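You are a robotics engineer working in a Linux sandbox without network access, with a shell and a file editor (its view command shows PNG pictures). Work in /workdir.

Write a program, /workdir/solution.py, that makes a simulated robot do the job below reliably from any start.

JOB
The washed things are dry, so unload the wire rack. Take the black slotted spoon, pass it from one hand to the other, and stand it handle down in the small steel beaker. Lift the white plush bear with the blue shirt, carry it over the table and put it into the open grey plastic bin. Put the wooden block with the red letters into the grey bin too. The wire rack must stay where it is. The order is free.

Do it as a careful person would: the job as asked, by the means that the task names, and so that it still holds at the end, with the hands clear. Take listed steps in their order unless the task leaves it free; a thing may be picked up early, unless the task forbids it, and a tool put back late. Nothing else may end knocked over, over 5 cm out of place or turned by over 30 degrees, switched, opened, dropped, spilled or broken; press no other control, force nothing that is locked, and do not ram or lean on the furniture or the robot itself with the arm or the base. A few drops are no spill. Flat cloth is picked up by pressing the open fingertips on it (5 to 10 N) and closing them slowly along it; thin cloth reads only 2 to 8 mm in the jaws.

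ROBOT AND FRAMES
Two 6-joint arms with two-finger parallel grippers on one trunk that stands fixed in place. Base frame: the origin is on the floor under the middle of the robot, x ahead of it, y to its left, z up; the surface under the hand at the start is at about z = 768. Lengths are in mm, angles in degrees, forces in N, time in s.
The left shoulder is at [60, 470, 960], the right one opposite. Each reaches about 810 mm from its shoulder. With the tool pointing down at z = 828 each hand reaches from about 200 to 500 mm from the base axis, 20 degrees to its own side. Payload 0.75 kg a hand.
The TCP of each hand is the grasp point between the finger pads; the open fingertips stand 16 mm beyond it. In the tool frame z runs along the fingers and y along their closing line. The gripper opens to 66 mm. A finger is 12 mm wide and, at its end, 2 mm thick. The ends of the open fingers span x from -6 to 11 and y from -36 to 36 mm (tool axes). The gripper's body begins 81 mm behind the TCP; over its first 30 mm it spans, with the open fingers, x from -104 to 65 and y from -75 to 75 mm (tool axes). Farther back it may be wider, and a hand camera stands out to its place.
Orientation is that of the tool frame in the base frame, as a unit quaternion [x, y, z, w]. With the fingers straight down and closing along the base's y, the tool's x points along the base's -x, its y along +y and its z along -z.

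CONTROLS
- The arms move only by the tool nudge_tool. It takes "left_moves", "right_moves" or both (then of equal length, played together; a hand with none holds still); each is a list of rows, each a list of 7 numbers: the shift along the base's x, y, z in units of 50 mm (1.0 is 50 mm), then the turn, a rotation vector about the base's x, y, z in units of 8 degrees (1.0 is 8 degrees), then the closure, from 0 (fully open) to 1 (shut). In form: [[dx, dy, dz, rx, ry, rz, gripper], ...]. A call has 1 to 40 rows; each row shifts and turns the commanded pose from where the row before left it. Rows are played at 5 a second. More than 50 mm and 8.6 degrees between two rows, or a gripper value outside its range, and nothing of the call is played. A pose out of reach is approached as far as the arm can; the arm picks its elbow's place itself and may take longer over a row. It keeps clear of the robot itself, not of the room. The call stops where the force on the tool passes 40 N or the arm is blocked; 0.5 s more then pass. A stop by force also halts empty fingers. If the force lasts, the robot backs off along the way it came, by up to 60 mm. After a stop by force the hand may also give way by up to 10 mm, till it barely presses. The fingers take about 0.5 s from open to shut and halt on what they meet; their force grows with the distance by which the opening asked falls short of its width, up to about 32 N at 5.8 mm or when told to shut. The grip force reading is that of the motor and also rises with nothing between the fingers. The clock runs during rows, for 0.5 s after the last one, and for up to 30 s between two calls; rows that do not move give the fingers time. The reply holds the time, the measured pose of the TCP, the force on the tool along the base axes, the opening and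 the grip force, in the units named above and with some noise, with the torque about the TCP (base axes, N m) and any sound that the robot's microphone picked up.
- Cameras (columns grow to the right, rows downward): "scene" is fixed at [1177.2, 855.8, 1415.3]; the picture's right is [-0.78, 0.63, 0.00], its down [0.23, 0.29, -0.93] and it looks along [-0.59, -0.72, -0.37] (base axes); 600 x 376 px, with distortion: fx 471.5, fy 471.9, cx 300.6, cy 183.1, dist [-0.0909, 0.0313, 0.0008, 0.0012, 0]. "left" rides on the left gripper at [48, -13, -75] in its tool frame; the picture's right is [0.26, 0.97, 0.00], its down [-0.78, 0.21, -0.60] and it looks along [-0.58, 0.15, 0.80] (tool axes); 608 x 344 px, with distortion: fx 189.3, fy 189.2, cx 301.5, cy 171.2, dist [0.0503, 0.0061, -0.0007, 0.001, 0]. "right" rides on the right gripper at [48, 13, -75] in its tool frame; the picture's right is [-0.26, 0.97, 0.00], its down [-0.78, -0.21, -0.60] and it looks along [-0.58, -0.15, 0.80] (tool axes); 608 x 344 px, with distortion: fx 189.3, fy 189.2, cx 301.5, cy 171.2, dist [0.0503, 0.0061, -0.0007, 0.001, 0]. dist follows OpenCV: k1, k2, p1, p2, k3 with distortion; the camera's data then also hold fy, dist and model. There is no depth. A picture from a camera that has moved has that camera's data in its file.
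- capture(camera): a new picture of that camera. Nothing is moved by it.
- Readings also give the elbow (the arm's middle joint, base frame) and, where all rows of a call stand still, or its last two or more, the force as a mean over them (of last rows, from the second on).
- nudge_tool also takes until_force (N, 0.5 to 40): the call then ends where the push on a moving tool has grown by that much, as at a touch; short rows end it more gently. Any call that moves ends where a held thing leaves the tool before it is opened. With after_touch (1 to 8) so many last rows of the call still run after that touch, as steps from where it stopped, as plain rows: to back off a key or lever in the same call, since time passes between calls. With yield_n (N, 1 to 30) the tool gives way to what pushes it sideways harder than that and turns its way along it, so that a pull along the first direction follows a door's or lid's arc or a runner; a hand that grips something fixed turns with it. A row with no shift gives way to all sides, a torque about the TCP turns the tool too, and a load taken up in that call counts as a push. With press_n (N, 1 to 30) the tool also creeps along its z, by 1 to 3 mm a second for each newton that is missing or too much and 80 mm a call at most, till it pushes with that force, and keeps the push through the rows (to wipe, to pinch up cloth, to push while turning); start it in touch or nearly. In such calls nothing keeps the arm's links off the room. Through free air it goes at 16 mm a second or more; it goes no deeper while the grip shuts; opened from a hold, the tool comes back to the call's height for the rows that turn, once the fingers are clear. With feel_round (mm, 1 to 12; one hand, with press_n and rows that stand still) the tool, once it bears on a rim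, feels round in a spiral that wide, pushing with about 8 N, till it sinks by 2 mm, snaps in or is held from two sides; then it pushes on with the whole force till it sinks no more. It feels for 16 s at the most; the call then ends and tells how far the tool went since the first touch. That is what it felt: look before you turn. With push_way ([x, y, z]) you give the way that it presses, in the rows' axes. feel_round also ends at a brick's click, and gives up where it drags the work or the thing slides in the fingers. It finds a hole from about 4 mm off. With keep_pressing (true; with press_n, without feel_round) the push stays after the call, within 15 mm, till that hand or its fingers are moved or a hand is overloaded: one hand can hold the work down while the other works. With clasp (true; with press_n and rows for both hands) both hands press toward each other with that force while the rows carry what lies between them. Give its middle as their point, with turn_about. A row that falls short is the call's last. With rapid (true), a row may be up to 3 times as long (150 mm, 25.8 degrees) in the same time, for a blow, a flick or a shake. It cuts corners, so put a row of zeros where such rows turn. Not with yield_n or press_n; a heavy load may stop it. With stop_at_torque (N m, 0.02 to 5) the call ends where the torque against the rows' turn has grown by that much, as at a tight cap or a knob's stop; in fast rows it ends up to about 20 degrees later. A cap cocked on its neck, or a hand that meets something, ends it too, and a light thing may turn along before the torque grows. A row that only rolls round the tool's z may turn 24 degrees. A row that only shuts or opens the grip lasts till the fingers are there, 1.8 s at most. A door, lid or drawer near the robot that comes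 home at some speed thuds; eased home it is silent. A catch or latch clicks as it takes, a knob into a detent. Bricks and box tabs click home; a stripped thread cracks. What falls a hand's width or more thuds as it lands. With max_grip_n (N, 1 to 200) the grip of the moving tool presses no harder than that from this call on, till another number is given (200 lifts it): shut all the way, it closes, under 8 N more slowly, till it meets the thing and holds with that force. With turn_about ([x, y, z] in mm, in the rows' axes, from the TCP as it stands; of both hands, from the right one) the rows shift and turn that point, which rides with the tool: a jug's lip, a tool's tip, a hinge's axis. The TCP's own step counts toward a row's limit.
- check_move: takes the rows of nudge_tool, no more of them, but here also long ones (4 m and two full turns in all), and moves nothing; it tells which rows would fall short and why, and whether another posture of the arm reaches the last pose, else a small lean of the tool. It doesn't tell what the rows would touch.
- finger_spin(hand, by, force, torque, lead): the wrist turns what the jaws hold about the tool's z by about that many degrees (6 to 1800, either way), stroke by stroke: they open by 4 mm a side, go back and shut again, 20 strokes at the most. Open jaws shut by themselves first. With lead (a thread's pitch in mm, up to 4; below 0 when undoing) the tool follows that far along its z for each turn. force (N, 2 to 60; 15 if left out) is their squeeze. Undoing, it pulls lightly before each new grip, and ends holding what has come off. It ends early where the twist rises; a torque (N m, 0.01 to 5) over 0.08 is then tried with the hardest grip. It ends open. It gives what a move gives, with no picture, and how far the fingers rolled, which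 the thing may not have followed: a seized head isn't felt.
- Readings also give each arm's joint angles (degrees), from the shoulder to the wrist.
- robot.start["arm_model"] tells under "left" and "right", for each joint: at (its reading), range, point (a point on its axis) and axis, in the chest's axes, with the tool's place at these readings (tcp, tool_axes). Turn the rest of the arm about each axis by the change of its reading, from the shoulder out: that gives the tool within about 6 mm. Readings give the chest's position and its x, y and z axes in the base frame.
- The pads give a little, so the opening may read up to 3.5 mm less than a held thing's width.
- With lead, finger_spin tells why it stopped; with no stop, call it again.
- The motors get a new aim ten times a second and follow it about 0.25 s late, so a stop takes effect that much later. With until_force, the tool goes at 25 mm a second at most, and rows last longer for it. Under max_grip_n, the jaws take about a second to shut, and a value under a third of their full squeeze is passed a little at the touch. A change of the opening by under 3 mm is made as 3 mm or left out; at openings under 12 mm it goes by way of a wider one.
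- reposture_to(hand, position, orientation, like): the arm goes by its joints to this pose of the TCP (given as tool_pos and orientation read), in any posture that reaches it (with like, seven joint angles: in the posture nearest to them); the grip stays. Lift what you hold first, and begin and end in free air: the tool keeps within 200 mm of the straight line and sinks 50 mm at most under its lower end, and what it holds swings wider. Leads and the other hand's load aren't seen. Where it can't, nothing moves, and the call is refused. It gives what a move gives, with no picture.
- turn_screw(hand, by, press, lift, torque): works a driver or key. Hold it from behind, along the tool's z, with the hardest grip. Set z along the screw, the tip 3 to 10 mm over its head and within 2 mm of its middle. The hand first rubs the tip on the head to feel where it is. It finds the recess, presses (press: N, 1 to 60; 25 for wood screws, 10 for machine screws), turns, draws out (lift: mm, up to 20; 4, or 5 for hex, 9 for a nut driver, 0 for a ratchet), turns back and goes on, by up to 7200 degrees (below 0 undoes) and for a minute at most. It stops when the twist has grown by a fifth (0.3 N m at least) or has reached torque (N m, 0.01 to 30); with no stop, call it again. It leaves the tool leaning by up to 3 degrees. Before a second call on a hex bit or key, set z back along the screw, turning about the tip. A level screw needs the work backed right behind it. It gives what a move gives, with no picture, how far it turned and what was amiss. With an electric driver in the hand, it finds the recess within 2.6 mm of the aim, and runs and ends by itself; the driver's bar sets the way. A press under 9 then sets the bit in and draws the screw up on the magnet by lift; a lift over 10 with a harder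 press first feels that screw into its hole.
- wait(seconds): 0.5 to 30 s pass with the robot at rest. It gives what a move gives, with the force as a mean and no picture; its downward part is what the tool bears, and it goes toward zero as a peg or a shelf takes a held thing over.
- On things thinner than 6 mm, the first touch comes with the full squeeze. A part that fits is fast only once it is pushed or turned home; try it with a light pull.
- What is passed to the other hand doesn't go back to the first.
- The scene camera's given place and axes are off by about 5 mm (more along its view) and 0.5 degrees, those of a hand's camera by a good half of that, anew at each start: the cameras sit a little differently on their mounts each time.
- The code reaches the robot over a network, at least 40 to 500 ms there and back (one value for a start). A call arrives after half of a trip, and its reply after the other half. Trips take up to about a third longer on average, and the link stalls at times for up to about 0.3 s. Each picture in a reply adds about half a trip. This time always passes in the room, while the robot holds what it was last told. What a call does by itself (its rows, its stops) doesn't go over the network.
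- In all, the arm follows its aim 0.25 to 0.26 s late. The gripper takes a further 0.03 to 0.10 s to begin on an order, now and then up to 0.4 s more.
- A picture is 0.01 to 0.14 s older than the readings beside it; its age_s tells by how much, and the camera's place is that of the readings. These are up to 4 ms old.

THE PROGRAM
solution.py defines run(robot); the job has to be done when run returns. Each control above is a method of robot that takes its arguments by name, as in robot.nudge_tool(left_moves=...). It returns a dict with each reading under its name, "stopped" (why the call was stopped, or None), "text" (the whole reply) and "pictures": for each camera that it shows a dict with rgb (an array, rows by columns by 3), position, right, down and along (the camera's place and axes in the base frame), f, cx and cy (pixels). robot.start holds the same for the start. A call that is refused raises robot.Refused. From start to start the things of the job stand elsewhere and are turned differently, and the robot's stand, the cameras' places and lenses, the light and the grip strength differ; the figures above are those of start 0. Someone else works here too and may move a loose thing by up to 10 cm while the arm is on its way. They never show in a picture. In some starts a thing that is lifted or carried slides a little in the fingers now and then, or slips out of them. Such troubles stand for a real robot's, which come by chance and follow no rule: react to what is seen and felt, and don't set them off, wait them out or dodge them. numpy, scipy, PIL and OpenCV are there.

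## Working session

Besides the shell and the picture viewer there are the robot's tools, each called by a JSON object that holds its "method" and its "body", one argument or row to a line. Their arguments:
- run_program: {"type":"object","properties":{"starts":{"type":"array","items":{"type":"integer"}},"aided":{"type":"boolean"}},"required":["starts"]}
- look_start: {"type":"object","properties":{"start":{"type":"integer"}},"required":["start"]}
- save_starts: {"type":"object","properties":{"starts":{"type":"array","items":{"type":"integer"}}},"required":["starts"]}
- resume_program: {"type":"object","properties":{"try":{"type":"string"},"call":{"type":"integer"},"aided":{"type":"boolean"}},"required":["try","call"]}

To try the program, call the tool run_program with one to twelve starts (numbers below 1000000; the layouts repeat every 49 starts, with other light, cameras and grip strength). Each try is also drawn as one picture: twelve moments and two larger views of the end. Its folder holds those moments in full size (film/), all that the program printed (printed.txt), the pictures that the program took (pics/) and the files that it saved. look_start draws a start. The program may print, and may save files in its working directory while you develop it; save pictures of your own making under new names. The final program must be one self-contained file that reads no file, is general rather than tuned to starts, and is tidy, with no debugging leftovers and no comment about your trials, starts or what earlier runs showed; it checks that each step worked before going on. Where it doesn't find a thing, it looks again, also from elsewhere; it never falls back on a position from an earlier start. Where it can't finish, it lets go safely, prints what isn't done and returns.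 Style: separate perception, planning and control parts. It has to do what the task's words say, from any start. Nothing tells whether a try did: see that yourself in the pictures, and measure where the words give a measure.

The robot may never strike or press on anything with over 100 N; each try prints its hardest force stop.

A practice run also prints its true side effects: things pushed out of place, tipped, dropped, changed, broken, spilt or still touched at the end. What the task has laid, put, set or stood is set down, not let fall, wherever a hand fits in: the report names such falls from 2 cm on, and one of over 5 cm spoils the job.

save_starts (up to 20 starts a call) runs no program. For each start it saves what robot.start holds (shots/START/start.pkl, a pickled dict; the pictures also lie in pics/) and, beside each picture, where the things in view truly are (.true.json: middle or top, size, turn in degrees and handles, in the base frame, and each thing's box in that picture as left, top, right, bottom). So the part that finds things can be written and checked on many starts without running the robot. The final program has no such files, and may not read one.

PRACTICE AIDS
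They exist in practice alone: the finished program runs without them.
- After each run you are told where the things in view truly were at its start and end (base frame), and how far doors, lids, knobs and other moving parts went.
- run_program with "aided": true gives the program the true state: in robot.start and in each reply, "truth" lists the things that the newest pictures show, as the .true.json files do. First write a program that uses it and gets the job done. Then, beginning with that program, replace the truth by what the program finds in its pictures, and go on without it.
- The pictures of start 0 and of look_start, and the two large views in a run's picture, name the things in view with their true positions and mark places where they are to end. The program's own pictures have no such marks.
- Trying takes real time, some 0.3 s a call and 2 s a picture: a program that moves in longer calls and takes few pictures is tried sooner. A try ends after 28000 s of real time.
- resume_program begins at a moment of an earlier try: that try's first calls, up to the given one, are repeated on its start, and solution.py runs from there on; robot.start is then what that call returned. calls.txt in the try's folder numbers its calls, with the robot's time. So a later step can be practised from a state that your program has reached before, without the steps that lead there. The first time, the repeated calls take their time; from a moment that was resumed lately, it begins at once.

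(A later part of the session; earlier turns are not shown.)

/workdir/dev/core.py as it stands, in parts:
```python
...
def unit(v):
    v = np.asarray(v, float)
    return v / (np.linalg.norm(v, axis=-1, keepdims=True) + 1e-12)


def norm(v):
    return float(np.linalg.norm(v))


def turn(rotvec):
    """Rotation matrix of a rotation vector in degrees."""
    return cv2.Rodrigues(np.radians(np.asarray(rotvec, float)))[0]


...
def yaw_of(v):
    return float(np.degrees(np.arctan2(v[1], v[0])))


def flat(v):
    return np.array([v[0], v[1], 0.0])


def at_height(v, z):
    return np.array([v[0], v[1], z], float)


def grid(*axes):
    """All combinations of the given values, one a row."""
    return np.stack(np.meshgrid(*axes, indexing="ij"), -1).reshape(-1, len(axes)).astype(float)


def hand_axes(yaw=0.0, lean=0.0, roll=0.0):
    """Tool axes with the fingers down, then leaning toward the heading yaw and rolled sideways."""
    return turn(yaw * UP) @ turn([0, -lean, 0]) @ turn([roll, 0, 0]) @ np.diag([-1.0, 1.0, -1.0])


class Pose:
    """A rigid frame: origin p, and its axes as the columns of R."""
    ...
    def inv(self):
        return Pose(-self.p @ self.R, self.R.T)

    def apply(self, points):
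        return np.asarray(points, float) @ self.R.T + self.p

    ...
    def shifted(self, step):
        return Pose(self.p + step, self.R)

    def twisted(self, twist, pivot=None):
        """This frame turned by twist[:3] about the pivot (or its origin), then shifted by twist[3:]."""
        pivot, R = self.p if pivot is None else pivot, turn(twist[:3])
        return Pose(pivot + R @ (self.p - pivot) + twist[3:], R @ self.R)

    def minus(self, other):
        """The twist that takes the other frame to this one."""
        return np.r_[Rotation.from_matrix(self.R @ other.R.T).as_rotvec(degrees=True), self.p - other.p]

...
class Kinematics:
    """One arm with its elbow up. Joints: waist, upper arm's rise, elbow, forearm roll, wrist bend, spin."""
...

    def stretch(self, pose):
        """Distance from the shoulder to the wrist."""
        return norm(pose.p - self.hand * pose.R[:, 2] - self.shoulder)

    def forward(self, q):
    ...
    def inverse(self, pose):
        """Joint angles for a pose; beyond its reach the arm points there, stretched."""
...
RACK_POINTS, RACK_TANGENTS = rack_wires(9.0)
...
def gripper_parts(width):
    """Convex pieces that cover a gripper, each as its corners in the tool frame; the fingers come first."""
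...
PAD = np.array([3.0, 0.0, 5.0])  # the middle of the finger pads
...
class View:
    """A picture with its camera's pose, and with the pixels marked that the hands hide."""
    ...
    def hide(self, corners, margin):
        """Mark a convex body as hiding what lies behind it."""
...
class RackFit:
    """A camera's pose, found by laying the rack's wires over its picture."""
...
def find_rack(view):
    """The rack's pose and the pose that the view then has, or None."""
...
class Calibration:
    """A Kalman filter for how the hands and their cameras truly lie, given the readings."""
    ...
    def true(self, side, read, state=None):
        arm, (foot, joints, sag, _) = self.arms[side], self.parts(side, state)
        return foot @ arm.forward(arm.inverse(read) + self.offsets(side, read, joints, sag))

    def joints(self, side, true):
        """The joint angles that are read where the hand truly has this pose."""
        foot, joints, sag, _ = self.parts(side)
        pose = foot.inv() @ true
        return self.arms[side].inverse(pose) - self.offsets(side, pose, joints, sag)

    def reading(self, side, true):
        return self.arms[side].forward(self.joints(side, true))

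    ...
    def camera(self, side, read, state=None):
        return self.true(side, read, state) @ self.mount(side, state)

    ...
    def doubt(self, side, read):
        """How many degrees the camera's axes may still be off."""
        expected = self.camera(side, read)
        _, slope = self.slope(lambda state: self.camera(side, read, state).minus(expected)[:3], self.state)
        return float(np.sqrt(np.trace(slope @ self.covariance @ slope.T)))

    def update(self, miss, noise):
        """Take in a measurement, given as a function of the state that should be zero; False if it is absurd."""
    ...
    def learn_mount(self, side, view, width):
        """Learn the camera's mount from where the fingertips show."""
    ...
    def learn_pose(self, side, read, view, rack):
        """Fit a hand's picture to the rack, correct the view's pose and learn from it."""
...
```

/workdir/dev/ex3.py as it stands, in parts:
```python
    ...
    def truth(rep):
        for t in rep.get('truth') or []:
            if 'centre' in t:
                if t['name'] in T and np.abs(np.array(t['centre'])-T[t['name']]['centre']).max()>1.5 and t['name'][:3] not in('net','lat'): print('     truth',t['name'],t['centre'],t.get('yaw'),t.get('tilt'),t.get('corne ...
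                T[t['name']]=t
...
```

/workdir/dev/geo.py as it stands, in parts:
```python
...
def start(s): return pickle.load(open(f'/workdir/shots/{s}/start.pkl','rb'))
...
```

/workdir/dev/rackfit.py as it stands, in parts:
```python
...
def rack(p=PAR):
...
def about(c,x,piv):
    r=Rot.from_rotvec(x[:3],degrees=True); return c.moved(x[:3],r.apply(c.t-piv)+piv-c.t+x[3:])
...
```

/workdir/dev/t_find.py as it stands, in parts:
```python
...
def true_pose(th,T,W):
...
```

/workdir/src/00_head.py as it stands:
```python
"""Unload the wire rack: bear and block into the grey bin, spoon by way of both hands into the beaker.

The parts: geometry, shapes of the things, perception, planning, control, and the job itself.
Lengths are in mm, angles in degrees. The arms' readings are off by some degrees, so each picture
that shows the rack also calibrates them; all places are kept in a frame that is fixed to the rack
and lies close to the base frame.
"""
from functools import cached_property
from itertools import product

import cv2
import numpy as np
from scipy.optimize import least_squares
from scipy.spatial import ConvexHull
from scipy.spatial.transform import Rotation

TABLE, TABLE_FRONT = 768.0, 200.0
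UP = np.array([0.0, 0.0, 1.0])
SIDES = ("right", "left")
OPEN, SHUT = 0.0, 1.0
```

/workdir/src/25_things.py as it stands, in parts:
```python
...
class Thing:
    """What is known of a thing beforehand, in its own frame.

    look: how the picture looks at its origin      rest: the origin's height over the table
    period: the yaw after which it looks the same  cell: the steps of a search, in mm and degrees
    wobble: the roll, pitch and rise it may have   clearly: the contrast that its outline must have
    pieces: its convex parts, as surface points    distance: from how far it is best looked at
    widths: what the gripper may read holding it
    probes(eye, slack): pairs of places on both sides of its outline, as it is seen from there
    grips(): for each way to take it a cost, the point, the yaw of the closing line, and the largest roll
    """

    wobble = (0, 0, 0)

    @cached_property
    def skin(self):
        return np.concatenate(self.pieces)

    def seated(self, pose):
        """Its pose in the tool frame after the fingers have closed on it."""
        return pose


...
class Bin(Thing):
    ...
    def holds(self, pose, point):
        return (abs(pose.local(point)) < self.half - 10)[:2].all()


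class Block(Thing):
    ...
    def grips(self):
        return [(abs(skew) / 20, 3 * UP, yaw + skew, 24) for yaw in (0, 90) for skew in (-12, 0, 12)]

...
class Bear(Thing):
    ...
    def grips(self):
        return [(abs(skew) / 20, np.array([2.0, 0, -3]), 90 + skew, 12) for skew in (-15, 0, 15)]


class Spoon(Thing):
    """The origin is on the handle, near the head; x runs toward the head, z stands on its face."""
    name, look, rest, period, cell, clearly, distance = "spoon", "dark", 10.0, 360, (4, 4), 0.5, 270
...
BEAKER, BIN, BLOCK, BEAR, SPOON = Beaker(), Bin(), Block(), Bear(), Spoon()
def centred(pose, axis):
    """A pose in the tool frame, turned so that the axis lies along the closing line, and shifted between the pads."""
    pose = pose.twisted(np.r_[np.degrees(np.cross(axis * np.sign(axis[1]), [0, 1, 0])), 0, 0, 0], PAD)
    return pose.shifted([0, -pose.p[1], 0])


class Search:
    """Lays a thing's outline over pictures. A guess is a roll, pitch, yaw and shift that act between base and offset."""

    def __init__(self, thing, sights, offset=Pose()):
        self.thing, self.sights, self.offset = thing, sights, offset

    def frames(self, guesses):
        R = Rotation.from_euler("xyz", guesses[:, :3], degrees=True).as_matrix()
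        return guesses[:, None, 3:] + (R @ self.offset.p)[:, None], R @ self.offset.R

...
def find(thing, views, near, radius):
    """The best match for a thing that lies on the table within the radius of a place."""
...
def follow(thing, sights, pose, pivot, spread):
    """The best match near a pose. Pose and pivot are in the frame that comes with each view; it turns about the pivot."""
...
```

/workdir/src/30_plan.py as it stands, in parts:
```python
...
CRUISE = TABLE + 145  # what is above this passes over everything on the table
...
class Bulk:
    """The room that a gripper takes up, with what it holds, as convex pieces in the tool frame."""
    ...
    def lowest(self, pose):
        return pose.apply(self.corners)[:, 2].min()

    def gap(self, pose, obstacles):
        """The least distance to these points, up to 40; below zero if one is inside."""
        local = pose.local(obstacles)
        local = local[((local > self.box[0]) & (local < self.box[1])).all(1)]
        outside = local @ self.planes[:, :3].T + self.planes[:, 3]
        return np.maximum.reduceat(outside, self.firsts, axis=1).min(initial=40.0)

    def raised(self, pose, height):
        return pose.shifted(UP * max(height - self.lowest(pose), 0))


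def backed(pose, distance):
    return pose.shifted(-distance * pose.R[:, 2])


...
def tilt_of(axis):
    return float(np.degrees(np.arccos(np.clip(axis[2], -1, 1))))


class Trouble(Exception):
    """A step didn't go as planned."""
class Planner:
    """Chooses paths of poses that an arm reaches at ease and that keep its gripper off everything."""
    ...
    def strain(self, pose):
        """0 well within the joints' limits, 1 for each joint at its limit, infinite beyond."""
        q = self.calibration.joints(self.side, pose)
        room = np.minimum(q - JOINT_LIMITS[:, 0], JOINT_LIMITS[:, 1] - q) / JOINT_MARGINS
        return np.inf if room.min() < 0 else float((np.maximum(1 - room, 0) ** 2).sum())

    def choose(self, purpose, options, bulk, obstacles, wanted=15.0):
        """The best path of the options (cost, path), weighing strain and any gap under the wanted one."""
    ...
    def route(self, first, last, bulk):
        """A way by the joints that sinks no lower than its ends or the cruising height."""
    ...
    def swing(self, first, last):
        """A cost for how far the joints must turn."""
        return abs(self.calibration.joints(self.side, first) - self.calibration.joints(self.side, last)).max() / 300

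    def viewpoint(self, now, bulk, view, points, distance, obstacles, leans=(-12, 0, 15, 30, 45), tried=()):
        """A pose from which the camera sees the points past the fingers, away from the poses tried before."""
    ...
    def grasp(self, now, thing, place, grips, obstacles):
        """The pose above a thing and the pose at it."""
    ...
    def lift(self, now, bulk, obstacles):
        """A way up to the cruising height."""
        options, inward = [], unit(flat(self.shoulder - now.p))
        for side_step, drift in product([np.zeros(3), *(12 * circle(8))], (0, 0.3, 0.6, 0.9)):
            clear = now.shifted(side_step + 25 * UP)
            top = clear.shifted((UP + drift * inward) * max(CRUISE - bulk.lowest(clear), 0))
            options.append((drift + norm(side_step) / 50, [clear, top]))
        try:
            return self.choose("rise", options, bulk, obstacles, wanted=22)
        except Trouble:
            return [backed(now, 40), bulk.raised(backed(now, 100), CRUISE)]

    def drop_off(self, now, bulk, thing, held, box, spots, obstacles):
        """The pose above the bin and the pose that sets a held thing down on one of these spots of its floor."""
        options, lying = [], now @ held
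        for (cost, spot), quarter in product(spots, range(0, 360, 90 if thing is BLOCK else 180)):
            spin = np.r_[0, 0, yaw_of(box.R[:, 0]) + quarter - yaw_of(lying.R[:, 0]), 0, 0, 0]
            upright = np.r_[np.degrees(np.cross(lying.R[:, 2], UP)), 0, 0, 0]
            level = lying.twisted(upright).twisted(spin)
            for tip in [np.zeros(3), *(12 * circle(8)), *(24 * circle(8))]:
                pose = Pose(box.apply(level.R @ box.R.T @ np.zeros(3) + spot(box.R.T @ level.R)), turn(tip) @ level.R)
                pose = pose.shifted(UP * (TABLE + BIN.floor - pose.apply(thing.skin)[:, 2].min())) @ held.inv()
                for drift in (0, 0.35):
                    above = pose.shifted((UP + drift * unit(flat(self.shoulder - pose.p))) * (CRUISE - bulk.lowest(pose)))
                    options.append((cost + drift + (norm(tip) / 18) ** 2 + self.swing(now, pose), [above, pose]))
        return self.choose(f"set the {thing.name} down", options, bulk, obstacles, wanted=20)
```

```bash
cd /workdir && python - <<'E'
s=open('src/30_plan.py').read()
i=s.index('    def drop_off')
s=s[:i]+'''    def drop_off(self, now, bulk, thing, held, box, obstacles):
        """The pose above the bin and the pose that sets a held thing down on its floor."""
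        options = []
        for (spot, yaw), lean, roll in product(thing.berths(), range(-32, 33, 8), (-12, 0, 12)):
            R = hand_axes(0, lean, roll) @ held.R
            place = Pose(box.apply(spot), turn((yaw_of(box.R[:, 0]) + yaw - yaw_of(R[:, 0])) * UP) @ R)
            pose = place.shifted(UP * (TABLE + BIN.floor - place.apply(thing.skin)[:, 2].min())) @ held.inv()
            cost = (tilt_of(R[:, 2]) / 25) ** 2 + (lean / 60) ** 2 + self.swing(now, pose)
            for drift in (0, 0.35):
                way = UP + drift * unit(flat(self.shoulder - pose.p))
                options.append((cost + drift, [pose.shifted(way * (CRUISE - bulk.lowest(pose))), pose]))
        return self.choose(f"set the {thing.name} down", options, bulk, obstacles, wanted=18)

    def receive(self, spoon, flip):
        """Poses that look at a spoon held out, stand before its head, and take the head flat between the pads."""
        R = turn([0, -7, 0]) @ turn([180 * flip, 0, 0]) @ np.array([[0, 0, -1], [-1, 0, 0], [0, 1, 0]]) @ turn([0, 15, 0])
        grip = spoon @ Pose([77, 0, 5] - R @ PAD, R)
        look = backed(grip, 130).twisted(np.r_[42 * unit(np.cross(spoon.R[:, 0], UP)), 0, 0, 0], grip.p)
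        return [look, backed(grip, 75), grip]

    def handover(self, giver, held, obstacles):
        """Where the giving hand holds the spoon out to this one, and which way up this hand takes it."""
        options, choices, toward = [], {}, np.sign(self.shoulder[1])
        giving = Bulk(10, SPOON, held)
        for x, y, yaw, rise in product((360, 420, 480), (-40, 10, 60), (75, 90, 105, 120), (10, 20, 30, 40)):
            R = turn(toward * yaw * UP) @ turn([0, -rise, 0])
            offer = giving.raised(Pose([x, toward * y, TABLE], R) @ held.inv(), CRUISE)
            cost = giver.strain(offer) + ((rise - 25) / 30) ** 2 + (y / 100) ** 2
            for flip in (0, 1):
                path = self.receive(offer @ held, flip)
                options.append((cost + abs(self.calibration.joints(self.side, path[-1])[5]) / 300, path))
                choices[id(path)] = offer, flip
        return choices[id(self.choose("take the spoon over", options, Bulk(OPENING), obstacles, wanted=30))]

    def insertion(self, now, bulk, held, mouth, obstacles):
        """Poses that bring the handle's end from above the beaker through its mouth down to its floor."""
        options, inward = [], unit(flat(self.shoulder - mouth))
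        depth = BEAKER.rest - BEAKER.floor - 2
        for spin, tilt, bearing in product(range(0, 360, 15), (0, 6, 12, 18, 24), (-40, 0, 40)):
            way, path = turn(bearing * UP) @ inward, []
            for height, lean in ((45, tilt), (-12, tilt), (-depth, min(tilt, 11))):
                R = turn(lean * np.cross(UP, way)) @ turn(spin * UP) @ turn([0, -90, 0])
                end = mouth + height * UP + way * np.tan(np.radians(lean)) * (height if height > -depth else height / 2)
                path.append(Pose(end - R @ SPOON.end, R) @ held.inv())
            options.append((((tilt - 3) / 14) ** 2 + abs(bearing) / 200 + self.swing(now, path[0]), path))
        return self.choose("stand the spoon in the beaker", options, bulk, obstacles)

    def lookout(self, rack):
        """A pose out of the other hand's way, from which the camera watches the rack and what is behind it."""
        side = np.sign(self.shoulder[1])
        return Pose([390, side * max(side * rack.p[1] + 330, 200), TABLE + 320], hand_axes(-side * 85, 50))
'''
open('src/30_plan.py','w').write(s)
s=open('src/25_things.py').read()
s=s.replace('''    def seated(self, pose):
        return centred(pose, pose.R[:, abs''','''    def berths(self):
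        spots = grid([-84, -66, 66, 84], [-48, -24, 0, 24, 48], [0])
        return list(product(spots, range(0, 360, 90)))

    def seated(self, pose):
        return centred(pose, pose.R[:, abs''')
s=s.replace('''90 + skew, 12) for skew in (-15, 0, 15)]
''','''90 + skew, 12) for skew in (-15, 0, 15)]

    def berths(self):
        return [(turn(yaw * UP) @ [-23, y, 0], yaw) for yaw in (0, 180) for y in (-10, 10)]
''')
s=s.replace('''and the largest roll
''','''and the largest roll
    berths(): the spots and yaws at which it may lie in the bin
''')
open('src/25_things.py','w').write(s)
s=open('src/00_head.py').read()
s=s.replace("OPEN, SHUT = 0.0, 1.0\n","OPENING = 66.0\n")
open('src/00_head.py','w').write(s)
s=open('src/10_geometry.py').read()
s=s.replace('''    def stretch(self, pose):
        """Distance from the shoulder to the wrist."""
        return norm(pose.p - self.hand * pose.R[:, 2] - self.shoulder)
''','''    def links(self, pose):
        """The ends of the upper arm and of the forearm."""
        waist, rise = self.inverse(pose)[:2]
        elbow = self.shoulder + self.upper * turn(waist * UP) @ turn([0, -rise, 0])[:, 0]
        return np.array([[self.shoulder, elbow], [elbow, pose.p - self.hand * pose.R[:, 2]]])
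''')
open('src/10_geometry.py','w').write(s)
E
cat > src/40_control.py <<'E'


# ---------------------------------------------------------------- control

FAST, STEADY, SLOW = (32.0, 6.5), (20.0, 5.0), (10.0, 3.0)  # mm and degrees a row


class Hand:
    """One arm and its gripper, moved in true poses. thing is what it holds, held is that thing's pose in the tool frame."""

    def __init__(self, body, side):
        self.body, self.side, self.plan = body, side, Planner(body.calibration, side)
        self.opening, self.thing, self.held = OPENING, None, None
        self.note(body.robot.start)
        self.aim = self.read

    def note(self, reply):
        self.read = Pose(reply[self.side + "_tool_pos"], Rotation.from_quat(reply[self.side + "_orientation"]).as_matrix())
        self.width = reply[self.side + "_width"]

    @property
    def pose(self):
        return self.body.calibration.true(self.side, self.read)

    @property
    def bulk(self):
        return Bulk(self.width, self.thing, self.held)

    def play(self, aims, pace, rest=1, **options):
        """Send the commanded pose through these aims. Gives the aims that a stop kept it from."""
        rows, heading_for, last = [], [], self.aim
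        for index, aim in enumerate(aims):
            twist = aim.minus(last)
            count = max(1, int(np.ceil(max(norm(twist[3:]) / pace[0], norm(twist[:3]) / pace[1]))))
            rows += [np.r_[twist[3:] / 50, twist[:3] / 8] / count] * count
            last = aim
        rows = [[*map(float, row), 1 - self.opening / OPENING] for row in rows + [np.zeros(6)] * rest]
        self.aim, stopped = last, None
        while rows and not stopped:
            reply = self.body.robot.nudge_tool(**{self.side + "_moves": rows[:40]}, **options)
            self.body.note(reply)
            rows, stopped = rows[40:], reply["stopped"]
        lag = self.aim.minus(self.read)
        if stopped or norm(lag[3:]) > 32 or norm(lag[:3]) > 9:
            self.aim = self.read
        self.check_hold()
        return bool(stopped)

    def check_hold(self):
        if self.thing and self.width < self.thing.widths[0]:
            thing, self.thing = self.thing, None
            self.body.places[thing] = self.pose @ self.held
            raise Trouble(f"the {thing.name} has slipped out of the {self.side} hand")

    def go(self, *poses, pace=FAST):
        """Move through true poses in free air. The joints' friction can set off a stop, so it goes on after one."""
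        for _ in range(3):
            if not self.play([self.body.calibration.reading(self.side, pose) for pose in poses], pace):
                return
            misses = [pose.minus(self.pose) for pose in poses]
            nearest = np.argmin([4 * norm(miss[:3]) + norm(miss[3:]) for miss in misses])
            poses, pace = poses[nearest:], STEADY if pace is FAST else SLOW
        raise Trouble(f"the {self.side} arm is blocked")

    def travel(self, pose):
        self.go(*self.plan.route(self.pose, pose, self.bulk), pace=STEADY if self.thing else FAST)

    def creep(self, *poses, pace=SLOW, **options):
        """Short moves that keep up the lead which the command has over the joints. True if a touch ended them."""
        lead = self.aim.minus(self.read)
        return self.play([self.body.calibration.reading(self.side, pose).twisted(lead) for pose in poses], pace, **options)

    def near(self, pose, within):
        miss = pose.minus(self.pose)
        return norm(miss[3:]) < within and norm(miss[:3]) < within / 2

    def settle(self, pose, within=3.0, tries=3):
        for _ in range(tries):
            if not self.near(pose, within):
                self.creep(pose)

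    def ease(self, pose, within=2.0):
        """Feel the way to a pose; it ends early where something holds the hand back. Gives the distance left."""
        stalls = 0
        for _ in range(6):
            before = self.pose
            touched = self.creep(pose, until_force=12)
            stalls = stalls + 1 + touched if norm(self.pose.p - before.p) < 1 else 0
            if self.near(pose, within) or stalls >= 3:
                break
        return norm(pose.p - self.pose.p)

    def grip(self, opening):
        self.opening = opening
        self.play([], SLOW, rest=3)

    def take(self, thing, place):
        """Close on a thing at this place and check that it is in the fingers."""
        self.grip(0)
        if not thing.widths[0] <= self.width <= thing.widths[1]:
            self.grip(OPENING)
            raise Trouble(f"the {self.side} hand has missed the {thing.name}")
        self.thing, self.held = thing, thing.seated(self.pose.inv() @ place)
        self.body.places.pop(thing, None)

    def release(self, opening=OPENING):
        self.thing = None
        self.grip(opening)


class Body:
    """The robot with both hands and its cameras, and where it last saw the rack and the things that lie about."""

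    def __init__(self, robot):
        self.robot, self.rack, self.scene_pose, self.places = robot, None, None, {}
        self.arms = {side: Kinematics(robot.start, side) for side in SIDES}
        self.calibration = Calibration(self.arms)
        self.hands = {side: Hand(self, side) for side in SIDES}

    def note(self, reply):
        for hand in self.hands.values():
            hand.note(reply)

    def other(self, hand):
        return self.hands[SIDES[1 - SIDES.index(hand.side)]]

    def obstacles(self, hand=None, but=None):
        """Points on all that stands on the table and, for a hand, on the other hand."""
        points = [self.rack.apply(RACK_POINTS)]
        points += [place.apply(thing.skin) for thing, place in self.places.items() if thing is not but]
        if hand:
            points.append(self.other(hand).pose.apply(self.other(hand).bulk.skin))
        return np.concatenate(points)

    def view(self, camera, picture, own_only=False):
        """A picture with the pose that its camera is thought to have, and with what the robot hides marked."""
        own = self.hands.get(camera)
        view = View(picture, self.calibration.camera(camera, own.read) if own else self.scene_pose)
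        for hand in [own] if own_only else self.hands.values():
            parts = gripper_parts(hand.width)[:2 if hand is own else None]
            if hand.thing not in (None, SPOON):
                parts += [hand.held.apply(1.1 * piece[::3]) for piece in hand.thing.pieces]
            for part in parts:
                view.hide(hand.pose.apply(part), 3 if own else 2)
            if hand is not own:
                for link in self.arms[hand.side].links(hand.pose):
                    view.hide((link[:, None] + grid(*[[-28, 28]] * 3)).reshape(-1, 3), 1)
        return view

    def look(self, camera, picture=None):
        """A new view; that of a hand's camera also checks the calibration and the rack's place."""
        picture = picture or self.robot.capture(camera=camera)["pictures"][camera]
        view, hand = self.view(camera, picture), self.hands.get(camera)
        if hand and hand.width > 60:
            self.calibration.learn_mount(camera, view, hand.width)
            view.pose = self.calibration.camera(camera, hand.read)
        if hand and self.rack:
            self.align(hand, view)
        return view

    def align(self, hand, view):
        rough = self.calibration.doubt(hand.side, hand.read) > 1.2
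        fit = RackFit(view, self.rack, hand.pose.p, [5] * 3 + [15] * 3 if rough else [1] * 3 + [4] * 3, search=rough)
        view.fitted = fit.good and self.calibration.learn_pose(hand.side, hand.read, fit)
        if view.fitted:
            view.pose = fit.pose
        elif not rough and fit.seen > 150:
            found = find_rack(view, least=0.5)
            if found and norm(found[0].p - self.rack.p) < 130:
                spin = (yaw_of(found[0].R[:, 0]) - yaw_of(self.rack.R[:, 0]) + 90) % 180 - 90
                DEBUG("rack moved", found[0].minus(self.rack))
                self.rack, view.pose = self.rack.twisted(np.r_[0, 0, spin, found[0].p - self.rack.p]), found[1]
E
cat > src/50_job.py <<'E'


# ---------------------------------------------------------------- the job

ATTEMPTS = 5
MOVED = 130  # how far from its last place a thing is sought first


class Job:
    def __init__(self, robot):
        self.body = Body(robot)
        self.places = self.body.places
        self.stower = self.giver = self.body.hands["right"]
        self.taker = self.body.hands["left"]
        self.passed = False

    # ------------------------------------------------------------ finding things

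    def get_bearings(self):
        """Find the rack, calibrate both hands on it, and note where the things seem to be."""
        body, pictures = self.body, self.body.robot.start["pictures"]
        found = find_rack(View(pictures["scene"]), least=0.22)
        if not found:
            raise Trouble("the rack is not to be seen")
        body.rack, body.scene_pose = found
        views = [body.look(camera, picture) for camera, picture in pictures.items()]
        for hand in (self.taker, self.giver):
            hand.travel(hand.plan.lookout(body.rack))
            views.append(body.look(hand.side))
        for thing in (BIN, BEAKER, BEAR, BLOCK, SPOON):
            seen = find(thing, views, body.rack.p, 600 if thing in (BIN, BEAKER) else 200)
            DEBUG("hint", thing, seen)
            self.places[thing] = seen.pose

    def view_from(self, hand, points, distance, **wishes):
        """Move a hand to where its camera sees these points, and look."""
        body = self.body
        frame = body.view(hand.side, body.robot.start["pictures"][hand.side], own_only=True)
        hand.travel(hand.plan.viewpoint(hand.pose, hand.bulk, frame, points, distance, body.obstacles(hand), **wishes))
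        return body.look(hand.side)

    def spot(self, thing, views, radius=MOVED):
        """Seek a thing in these views and note its place; False if it isn't surely seen."""
        seen = find(thing, views, self.places[thing].p, radius)
        DEBUG("spot", thing, seen)
        if seen.sure:
            self.places[thing] = seen.pose
        return seen.sure

    def locate(self, hand, thing):
        """Look at a thing's last place; if it isn't there, look again from elsewhere and more widely."""
        tried, last = [], at_height(self.places[thing].p, TABLE + thing.rest)
        for attempt in range(4):
            points = Pose(last, self.places[thing].R).apply(thing.skin * (1, 1.3, 2.0, 2.0)[attempt])
            view = self.view_from(hand, points, thing.distance + 40 * attempt, tried=tried)
            if self.spot(thing, [view], MOVED + 80 * attempt):
                return
            tried.append(hand.pose)
        raise Trouble(f"the {thing.name} is not to be seen")

    # ------------------------------------------------------------ steps

    def pick(self, hand, thing):
        """Take a thing from where it lies and lift it clear."""
        body = self.body
        self.locate(hand, thing)
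        for _ in range(3):
            place = self.places[thing]
            above, grip = hand.plan.grasp(hand.pose, thing, place, thing.grips(), body.obstacles(hand, but=thing))
            hand.travel(above)
            hand.settle(above, within=6, tries=1)
            shift = self.confirm(hand, thing, place)
            if shift is not None:
                hand.creep(backed(grip, 55).shifted(shift), pace=STEADY)
                hand.settle(backed(grip, 55).shifted(shift), tries=2)
                shift = self.confirm(hand, thing, place)
                if shift is not None:
                    break
                hand.go(above)
            self.locate(hand, thing)
        else:
            raise Trouble(f"the {thing.name} doesn't stay in view")
        left = hand.ease(grip.shifted(shift))
        DEBUG("eased", hand, grip.shifted(shift))
        if left > 12:
            raise Trouble(f"something keeps the {hand.side} hand from the {thing.name}")
        hand.take(thing, self.places[thing])
        DEBUG("took", hand)
        self.rise(hand)

    def confirm(self, hand, thing, planned):
        """Look at a thing from close by. Gives its shift from the planned place, or None if that doesn't hold any more."""
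        place = self.places[thing]
        seen = follow(thing, [(self.body.look(hand.side), place)], Pose(), np.zeros(3), [1, 1, 4, 5, 5, 1])
        DEBUG("confirm", thing, seen, place)
        place = place @ seen.pose
        change = place.minus(planned)
        if not seen.fits or norm(change[3:]) > 15 or abs(change[2]) > 12:
            return None
        self.places[thing] = place
        return flat(change[3:])

    def rise(self, hand):
        """Bring a hand up to the cruising height, if it is below."""
        bulk = hand.bulk
        if bulk.lowest(hand.pose) < CRUISE - 20:
            clear, top = hand.plan.lift(hand.pose, bulk, self.body.obstacles(hand))
            hand.go(clear, top, pace=SLOW)
            hand.settle(top, within=10, tries=1)

    def put_in_bin(self, hand):
        body, thing = self.body, hand.thing
        for _ in range(4):
            box = self.places[BIN]
            above, down = hand.plan.drop_off(hand.pose, hand.bulk, thing, hand.held, box, body.obstacles(hand))
            hand.travel(above)
            hand.settle(above, within=6, tries=1)
            if not self.spot(BIN, [body.look(camera) for camera in ("scene", body.other(hand).side, hand.side)]):
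                self.locate(hand, BIN)
            elif abs(self.places[BIN].apply(BIN.half) - box.apply(BIN.half)).max() < 10:
                break
        else:
            raise Trouble("the bin doesn't stay in view")
        hand.creep(above.toward(down, 0.75), pace=STEADY)
        left = hand.ease(down, within=3)
        DEBUG("eased", hand, down)
        if left > 25:
            raise Trouble(f"something keeps the {thing.name} off the bin's floor")
        self.places[thing] = hand.pose @ hand.held
        hand.release(hand.width + 12 if thing is BLOCK else OPENING)
        hand.go(above, pace=STEADY)
        hand.release()

    def stow(self, thing):
        """Bring a thing from the rack into the bin, and see that it lies there."""
        hand = self.stower
        if hand.thing is not thing:
            self.locate(hand, BIN)
            self.pick(hand, thing)
        self.put_in_bin(hand)
        self.locate(hand, thing)
        if not BIN.holds(self.places[BIN], self.places[thing].p):
            raise Trouble(f"the {thing.name} is not in the bin")

    def measure_held(self, hand, views, spread):
        """Find how the spoon lies in a hand."""
        seen = follow(SPOON, [(view, hand.pose) for view in views], hand.held, PAD, spread)
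        DEBUG("held", SPOON, seen, hand.pose, hand)
        if not seen.fits:
            raise Trouble(f"the spoon is not to be seen in the {hand.side} hand")
        hand.held = seen.pose

    def pass_spoon(self):
        body, giver, taker = self.body, self.giver, self.taker
        offer, flip = taker.plan.handover(giver.plan, giver.held, body.obstacles())
        self.make_way(taker, offer)
        giver.travel(offer)
        taker.travel(taker.plan.receive(giver.pose @ giver.held, flip)[0])
        self.measure_held(giver, [body.look(camera) for camera in ("scene", giver.side, taker.side)], [6, 10, 4, 8, 2, 3])
        spoon = giver.pose @ giver.held
        _, before, grip = taker.plan.receive(spoon, flip)
        taker.go(backed(grip, 110), before, pace=STEADY)
        taker.settle(before, tries=2)
        body.look(taker.side)
        taker.ease(grip, within=3)
        DEBUG("eased", taker, grip)
        body.look(taker.side); body.look(giver.side)
        taker.take(SPOON, spoon)
        DEBUG("took", taker)
        body.look(taker.side)
        self.passed = True
        giver.release()
        giver.go(backed(giver.pose, 90), pace=STEADY)
        taker.check_hold()
        self.measure_held(taker, [body.look(camera) for camera in ("scene", giver.side, taker.side)], [8, 8, 6, 4, 3, 5])

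    def make_way(self, hand, offer):
        side = np.sign(hand.plan.shoulder[1])
        hand.travel(Pose([380, side * 340, TABLE + 280], hand_axes(-side * 70, 25)))

    def stand_spoon(self):
        body, hand, watcher = self.body, self.taker, self.giver
        for turn_ in range(5):
            mouth, held = self.places[BEAKER].p, hand.held
            path = hand.plan.insertion(hand.pose, Bulk(hand.width), held, mouth, body.obstacles())
            hand.travel(path[0])
            hand.settle(path[0], tries=2)
            if turn_ == 0:
                points = np.r_[self.places[BEAKER].apply(BEAKER.skin), (path[0] @ held).apply(SPOON.pieces[0])]
                self.view_from(watcher, points, 400, leans=(45, 55, 65))
            views = [body.look(camera) for camera in ("scene", watcher.side, hand.side)]
            self.measure_held(hand, views, [5, 6, 4, 3, 2, 6])
            if not self.spot(BEAKER, views):
                raise Trouble("the beaker is not to be seen")
            if norm(self.places[BEAKER].p - mouth) < 12 and norm(hand.held.apply(SPOON.end) - held.apply(SPOON.end)) < 12:
                break
        path = [pose.shifted(self.places[BEAKER].p - mouth) @ held @ hand.held.inv() for pose in path]
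        hand.settle(path[0].toward(path[1], 0.55), within=2.5)
        DEBUG("eased", hand, path[0].toward(path[1], 0.55))
        for pose in (path[1], path[1].toward(path[2], 0.5), path[2]):
            hand.ease(pose, within=4)
            DEBUG("eased", hand, pose)
            body.look(watcher.side)
        hand.release()
        hand.go(backed(hand.pose, 60), pace=SLOW)
        body.look(hand.side)
        hand.go(backed(hand.pose, 30))
        body.look(watcher.side)

    def move_spoon(self):
        if not self.passed:
            if not self.giver.thing:
                self.locate(self.taker, BEAKER)
                self.taker.travel(self.taker.plan.lookout(self.body.rack))
                self.pick(self.giver, SPOON)
            self.pass_spoon()
        self.stand_spoon()

    # ------------------------------------------------------------ the whole

    def attempt(self, step, *arguments):
        """Do a step, trying again after a trouble. True if it is done."""
        for _ in range(ATTEMPTS):
            try:
                step(*arguments)
                return True
            except (Trouble, self.body.robot.Refused) as trouble:
                print("Trouble:", trouble)
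                self.recover()
        return False

    def recover(self):
        for hand in self.body.hands.values():
            if not hand.thing and hand.opening < OPENING:
                hand.release()
            self.rise(hand)

    def do(self):
        self.get_bearings()
        steps = {"bear into the bin": (self.stow, BEAR), "block into the bin": (self.stow, BLOCK),
                 "spoon into the beaker": (self.move_spoon,)}
        undone = [name for name, step in steps.items() if not self.attempt(*step)]
        print("Not done: " + ", ".join(undone) if undone else "All done.")


def run(robot):
    Job(robot).do()
E
cat > dev/logwrap.py <<'E'


# ---- development only: record the run
import pickle as _pickle, time as _time
np.set_printoptions(precision=1, suppress=True, linewidth=200)
VIEWS = []; EVENTS = []; _G = {}
_NAMES = {'beaker':'steel beaker','bin':'grey toy bin','block':'letter block','spoon':'slotted spoon','bear':'plush toy'}
def _truth(rep):
    for t in rep.get('truth') or []:
        if 'centre' in t and t['name'] in list(_NAMES.values()) + ['wire rack']:
            T = _G['T']; old = T.get(t['name'])
            b = _G.get('body'); heldn = [_NAMES[h.thing.name] for h in b.hands.values() if h.thing] if b else []
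            if old and np.abs(np.array(t['centre']) - old['centre']).max() > 2.5 and t['name'] not in heldn:
                print('    [%d] TRUTH %s' % (len(_G['rec'].log) - 1, t['name']), old['centre'], '->', t['centre'], t.get('yaw'), t.get('tilt'))
            T[t['name']] = t; _G['T0'].setdefault(t['name'], t)
def _true_pose(th):
    T = _G['T']; n = _NAMES[th.name]
    if n not in T or 'W' not in _G: return None
    t = T[n]; c = np.array(t['centre']); W = _G['W']
    if th is BEAR:
        k = np.array(t['corners']); ax = unit(flat(k[:2].mean(0) - k[2:].mean(0))); return W @ Pose(c + ax * 0, turn([0, 0, yaw_of(ax)]))
    if th is SPOON: return W @ Pose(c, turn([0, 0, t['yaw'] - 90]))
    if th is not BLOCK: c[2] = TABLE + th.rest
    return W @ Pose(c, turn([0, 0, t['yaw']]))
def DEBUG(what, *a):
    if 'rec' not in _G: return
    n = len(_G['rec'].log) - 1; b = _G['body']; tt = [r[2]['t'] for r in _G['rec'].log if 't' in r[2]][-1]
    if 'W' not in _G and b.rack is not None and 'wire rack' in _G['T0']:
        t = _G['T0']['wire rack']; _G['W'] = b.rack @ Pose(at_height(t['centre'], TABLE), turn([0, 0, t['yaw'] + 90])).inv()
    head = '  [%d %.0fs] %s' % (n, tt, what)
    if what in ('hint', 'spot', 'confirm', 'held', 'stands'):
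        th, seen = a[:2]; pose = a[2] @ seen.pose if len(a) > 2 else seen.pose; t = _true_pose(th); e = ''
        if t is not None:
            dy = yaw_of(pose.R[:, 0]) - yaw_of(t.R[:, 0]); dy = (dy + th.period / 2) % th.period - th.period / 2 if th.period else 0
            e = 'err %s' % np.r_[(pose.apply([4, 0, 4]) if th is SPOON else pose.p) - t.p, dy]
        if what == 'held': e += ' change %s tip %s tilt %.0f/%s' % (seen.pose.minus(a[3].held)[:3], seen.pose.apply(SPOON.end), tilt_of(pose.R[:, 0]), _G['T'].get('slotted spoon', {}).get('tilt'))
        print(head, th.name, 'c %.2f s %.2f' % (seen.contrast, seen.shown), 'sure' if seen.sure else 'fits' if seen.fits else 'NO', pose.p, e)
        EVENTS.append(dict(what=what, n=n, thing=th.name, pose=(pose.p, pose.R), view=len(VIEWS) - 1, true=None if t is None else (t.p, t.R)))
    elif what == 'eased': print(head, a[0].side, a[0].pose.minus(a[1]), 'F', np.array([r[2] for r in _G['rec'].log if 't' in r[2]][-1][a[0].side + '_wrist_force']))
    elif what == 'took': print(head, a[0].side, 'width', a[0].width, a[0].held.p)
    elif isinstance(a[0], Planner):
        pl, cost, path, bulk, ob = a
        if what not in ('look', 'rise') or cost > 3:
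            print(head, pl.side, 'cost %.1f gap %.0f' % (cost, min(bulk.gap(p, ob) for p in path)), pl.calibration.joints(pl.side, path[-1]).round().astype(int), 'z', (path[-1].R[:, 2] * 100).round().astype(int))
    else: print(head, *a)
class _Rec:
    def __init__(s, r):
        s._r = r; s.start = r.start; s.Refused = r.Refused; s.log = [('start', {}, dict(r.start))]
    def __getattr__(s, name):
        def call(**kw):
            rep = getattr(s._r, name)(**kw); s.log.append((name, kw, dict(rep))); _truth(rep)
            if rep.get('stopped'): print('    [%d] stopped:' % (len(s.log) - 1), rep['stopped'][:150])
            for l in rep.get('text', '').split('\n'):
                if ':' in l and l.split(':')[0].split('_')[0].split()[0] not in ('t', 'left', 'right', 'chest', 'stops', 'stopped') or (':' not in l and l not in ('taken', '')):
                    print('    [%d] text:' % (len(s.log) - 1), l[:200])
            return rep
        return call
_look = Body.look
def _look2(self, side, *a, **k):
    _G['body'] = self
    v = _look(self, side, *a, **k)
    VIEWS.append(dict(n=len(self.robot.log) - 1, side=side, pose=(v.pose.p, v.pose.R), fitted=getattr(v, 'fitted', None), rack=(self.rack.p, self.rack.R) if self.rack is not None else None,
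                      hands={h: (x.pose.p, x.pose.R, x.width) for h, x in self.hands.items()}, clear=np.packbits(v.clear > .5)))
    return v
Body.look = _look2
_run = run
def run(robot):
    rec = _Rec(robot); _G.clear(); _G.update(rec=rec, T={}, T0={}); VIEWS.clear(); EVENTS.clear(); _truth(robot.start); t0 = _time.process_time()
    try: _run(rec)
    finally:
        _pickle.dump((rec.log, VIEWS, EVENTS), open('log.pkl', 'wb'))
        print('cpu %.0f s' % (_time.process_time() - t0))
E
cat > dev/build.sh <<'E'
#!/bin/bash
# build.sh [extra files...] : joins src/*.py (and extras) into solution.py; with no extras the DEBUG lines are dropped
cd /workdir
if [ $# -eq 0 ]; then cat src/[0-9]*.py | grep -v '^ *DEBUG(' > solution.py; else cat src/[0-9]*.py "$@" > solution.py; fi
(cat src/[0-9]*.py; echo; echo 'def DEBUG(*a): pass') > dev/core.py
E
cat > dev/fake.py <<'E'
# a kinematic stand-in for the robot, to test planning on all layouts
import sys; sys.path.insert(0,'/workdir/dev')
from t_find import *
import core, geo
class Fake:
    Refused=KeyError
    def __init__(s,st): s.start=st
def dbg(what,*a):
    if isinstance(a[0],Planner):
        pl,cost,path,bulk,ob=a
        R.append('%s %.1f/%.0f/%.0f'%(what.split()[0],cost,min(bulk.gap(p,ob) for p in path),tilt_of(-path[-1].R[:,2])))
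core.DEBUG=dbg
def layout(s):
    import json
    return geo.truth(s)
for s in eval(sys.argv[1]):
    R=[]; t0=time.time(); st=geo.start(s); T=layout(s); b=Body(Fake(st)); r,l=b.hands['right'],b.hands['left']
    b.rack=Pose(at_height(T['wire rack']['centre'],TABLE),turn([0,0,-1]))
    for th in (BIN,BEAKER): 
        t=true_pose(th,T,Pose())
        if t is not None: b.places[th]=t
    b.places[BEAR]=b.rack@Pose([57,-59,34],turn([0,0,59])); b.places[BLOCK]=b.rack@Pose([60,80,17]); b.places[SPOON]=b.rack@Pose([-126,19,9],turn([0,0,187])@turn([0,9,0]))
    try:
        l.read=l.plan.lookout(b.rack); R.append('out %.1f %.1f'%(l.plan.strain(l.read),r.plan.strain(r.plan.lookout(b.rack))))
        for th in (BEAR,BLOCK,SPOON):
            r.width=66; r.thing=None
            above,g=r.plan.grasp(r.pose,th,b.places[th],th.grips(),b.obstacles(r,but=th))
            r.read=g; r.thing=th; r.held=th.seated(g.inv()@b.places.pop(th)); r.width={BEAR:12,BLOCK:33,SPOON:8}[th]
            r.read=r.plan.lift(g,r.bulk,b.obstacles(r))[1]
            if th is not SPOON and BIN in b.places:
                a,d=r.plan.drop_off(r.pose,r.bulk,th,r.held,b.places[BIN],b.obstacles(r)); b.places[th]=d@r.held; r.read=a
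        offer,flip=l.plan.handover(r.plan,r.held,b.obstacles()); sp=offer@r.held; g=l.plan.receive(sp,flip)[-1]
        R.append('flip%d %s'%(flip,sp.p.round()))
        if BEAKER in b.places: l.plan.insertion(g,Bulk(5),g.inv()@sp,b.places[BEAKER].p,b.obstacles())
    except Trouble as e: R.append('TROUBLE %s'%e)
    print(s,' | '.join(R),'%.1fs'%(time.time()-t0))
E
dev/build.sh dev/logwrap.py; OMP_NUM_THREADS=1 python dev/fake.py "range(0,10)"
```

```text
0 out 0.0 0.0 | take 1.0/12/18 | rise 0.1/21/18 | set 0.3/17/16 | take 1.6/9/25 | rise 0.7/20/25 | set 5.5/4/12 | take 0.2/19/9 | rise 0.7/16/9 | take 0.1/40/64 | flip1 [360.  10. 950.] | stand 0.4/40/17 2.9s
1 out 0.0 0.0 | take 1.0/12/18 | rise 0.1/21/18 | set 0.4/21/8 | take 1.1/10/11 | rise 0.7/21/11 | set 2.7/7/8 | take 0.0/18/8 | rise 0.5/18/8 | take 0.1/40/64 | flip1 [360.  10. 950.] | stand 0.4/40/22 3.1s
2 out 0.0 0.0 | take 1.0/12/18 | rise 0.1/21/18 | set 0.6/22/8 | take 1.1/10/11 | rise 0.7/21/11 | set 2.7/8/8 | take 0.0/18/8 | rise 0.5/18/8 | take 0.1/40/64 | flip1 [360.  10. 950.] | stand 0.4/40/17 3.2s
3 out 0.0 0.0 | take 1.0/12/18 | rise 0.1/21/18 | set 0.4/22/8 | take 1.1/10/11 | rise 0.7/21/11 | set 3.0/8/0 | take 0.0/18/8 | rise 0.5/18/8 | take 0.1/40/64 | flip1 [360.  10. 950.] | stand 0.4/40/22 3.2s
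4 out 0.0 0.0 | take 1.0/12/18 | rise 0.1/21/18 | set 0.5/17/16 | take 1.1/10/11 | rise 0.7/21/11 | set 4.0/5/14 | take 0.0/18/8 | rise 0.5/18/8 | take 0.1/40/64 | flip1 [360.  10. 950.] | stand 0.4/40/22 3.4s
5 out 0.0 0.0 | take 1.0/12/18 | rise 0.1/21/18 | take 1.1/10/11 | rise 0.7/21/11 | take 0.0/18/8 | rise 0.5/18/8 | take 0.1/40/64 | flip1 [360.  10. 950.] | stand 0.4/40/22 0.4s
6 out 0.0 0.0 | take 1.0/12/18 | rise 0.1/21/18 | set 0.3/22/8 | take 1.1/10/11 | rise 0.7/21/11 | set 2.6/8/8 | take 0.0/18/8 | rise 0.5/18/8 | take 0.1/40/64 | flip1 [360.  10. 950.] | stand 0.4/40/22 3.1s
7 out 0.0 0.0 | take 1.0/12/18 | rise 0.1/21/18 | set 0.5/21/8 | take 3.0/9/29 | rise 0.9/22/29 | set 2.3/8/8 | take 0.9/11/6 | rise 0.9/15/6 | take 0.1/40/64 | flip1 [360.  10. 950.] | stand 0.4/40/22 3.1s
8 out 0.0 0.0 | take 1.0/12/18 | rise 0.1/21/18 | take 1.1/10/11 | rise 0.7/21/11 | take 0.0/18/8 | rise 0.5/18/8 | take 0.1/40/64 | flip1 [360.  10. 950.] | stand 0.4/40/17 0.4s
9 out 0.0 0.0 | take 1.0/12/18 | rise 0.1/21/18 | set 0.4/21/8 | take 1.7/9/22 | rise 0.6/22/22 | set 2.8/6/8 | take 0.3/19/9 | rise 0.7/16/9 | take 0.1/40/64 | flip1 [360.  10. 950.] | stand 0.4/40/22 3.1s
```

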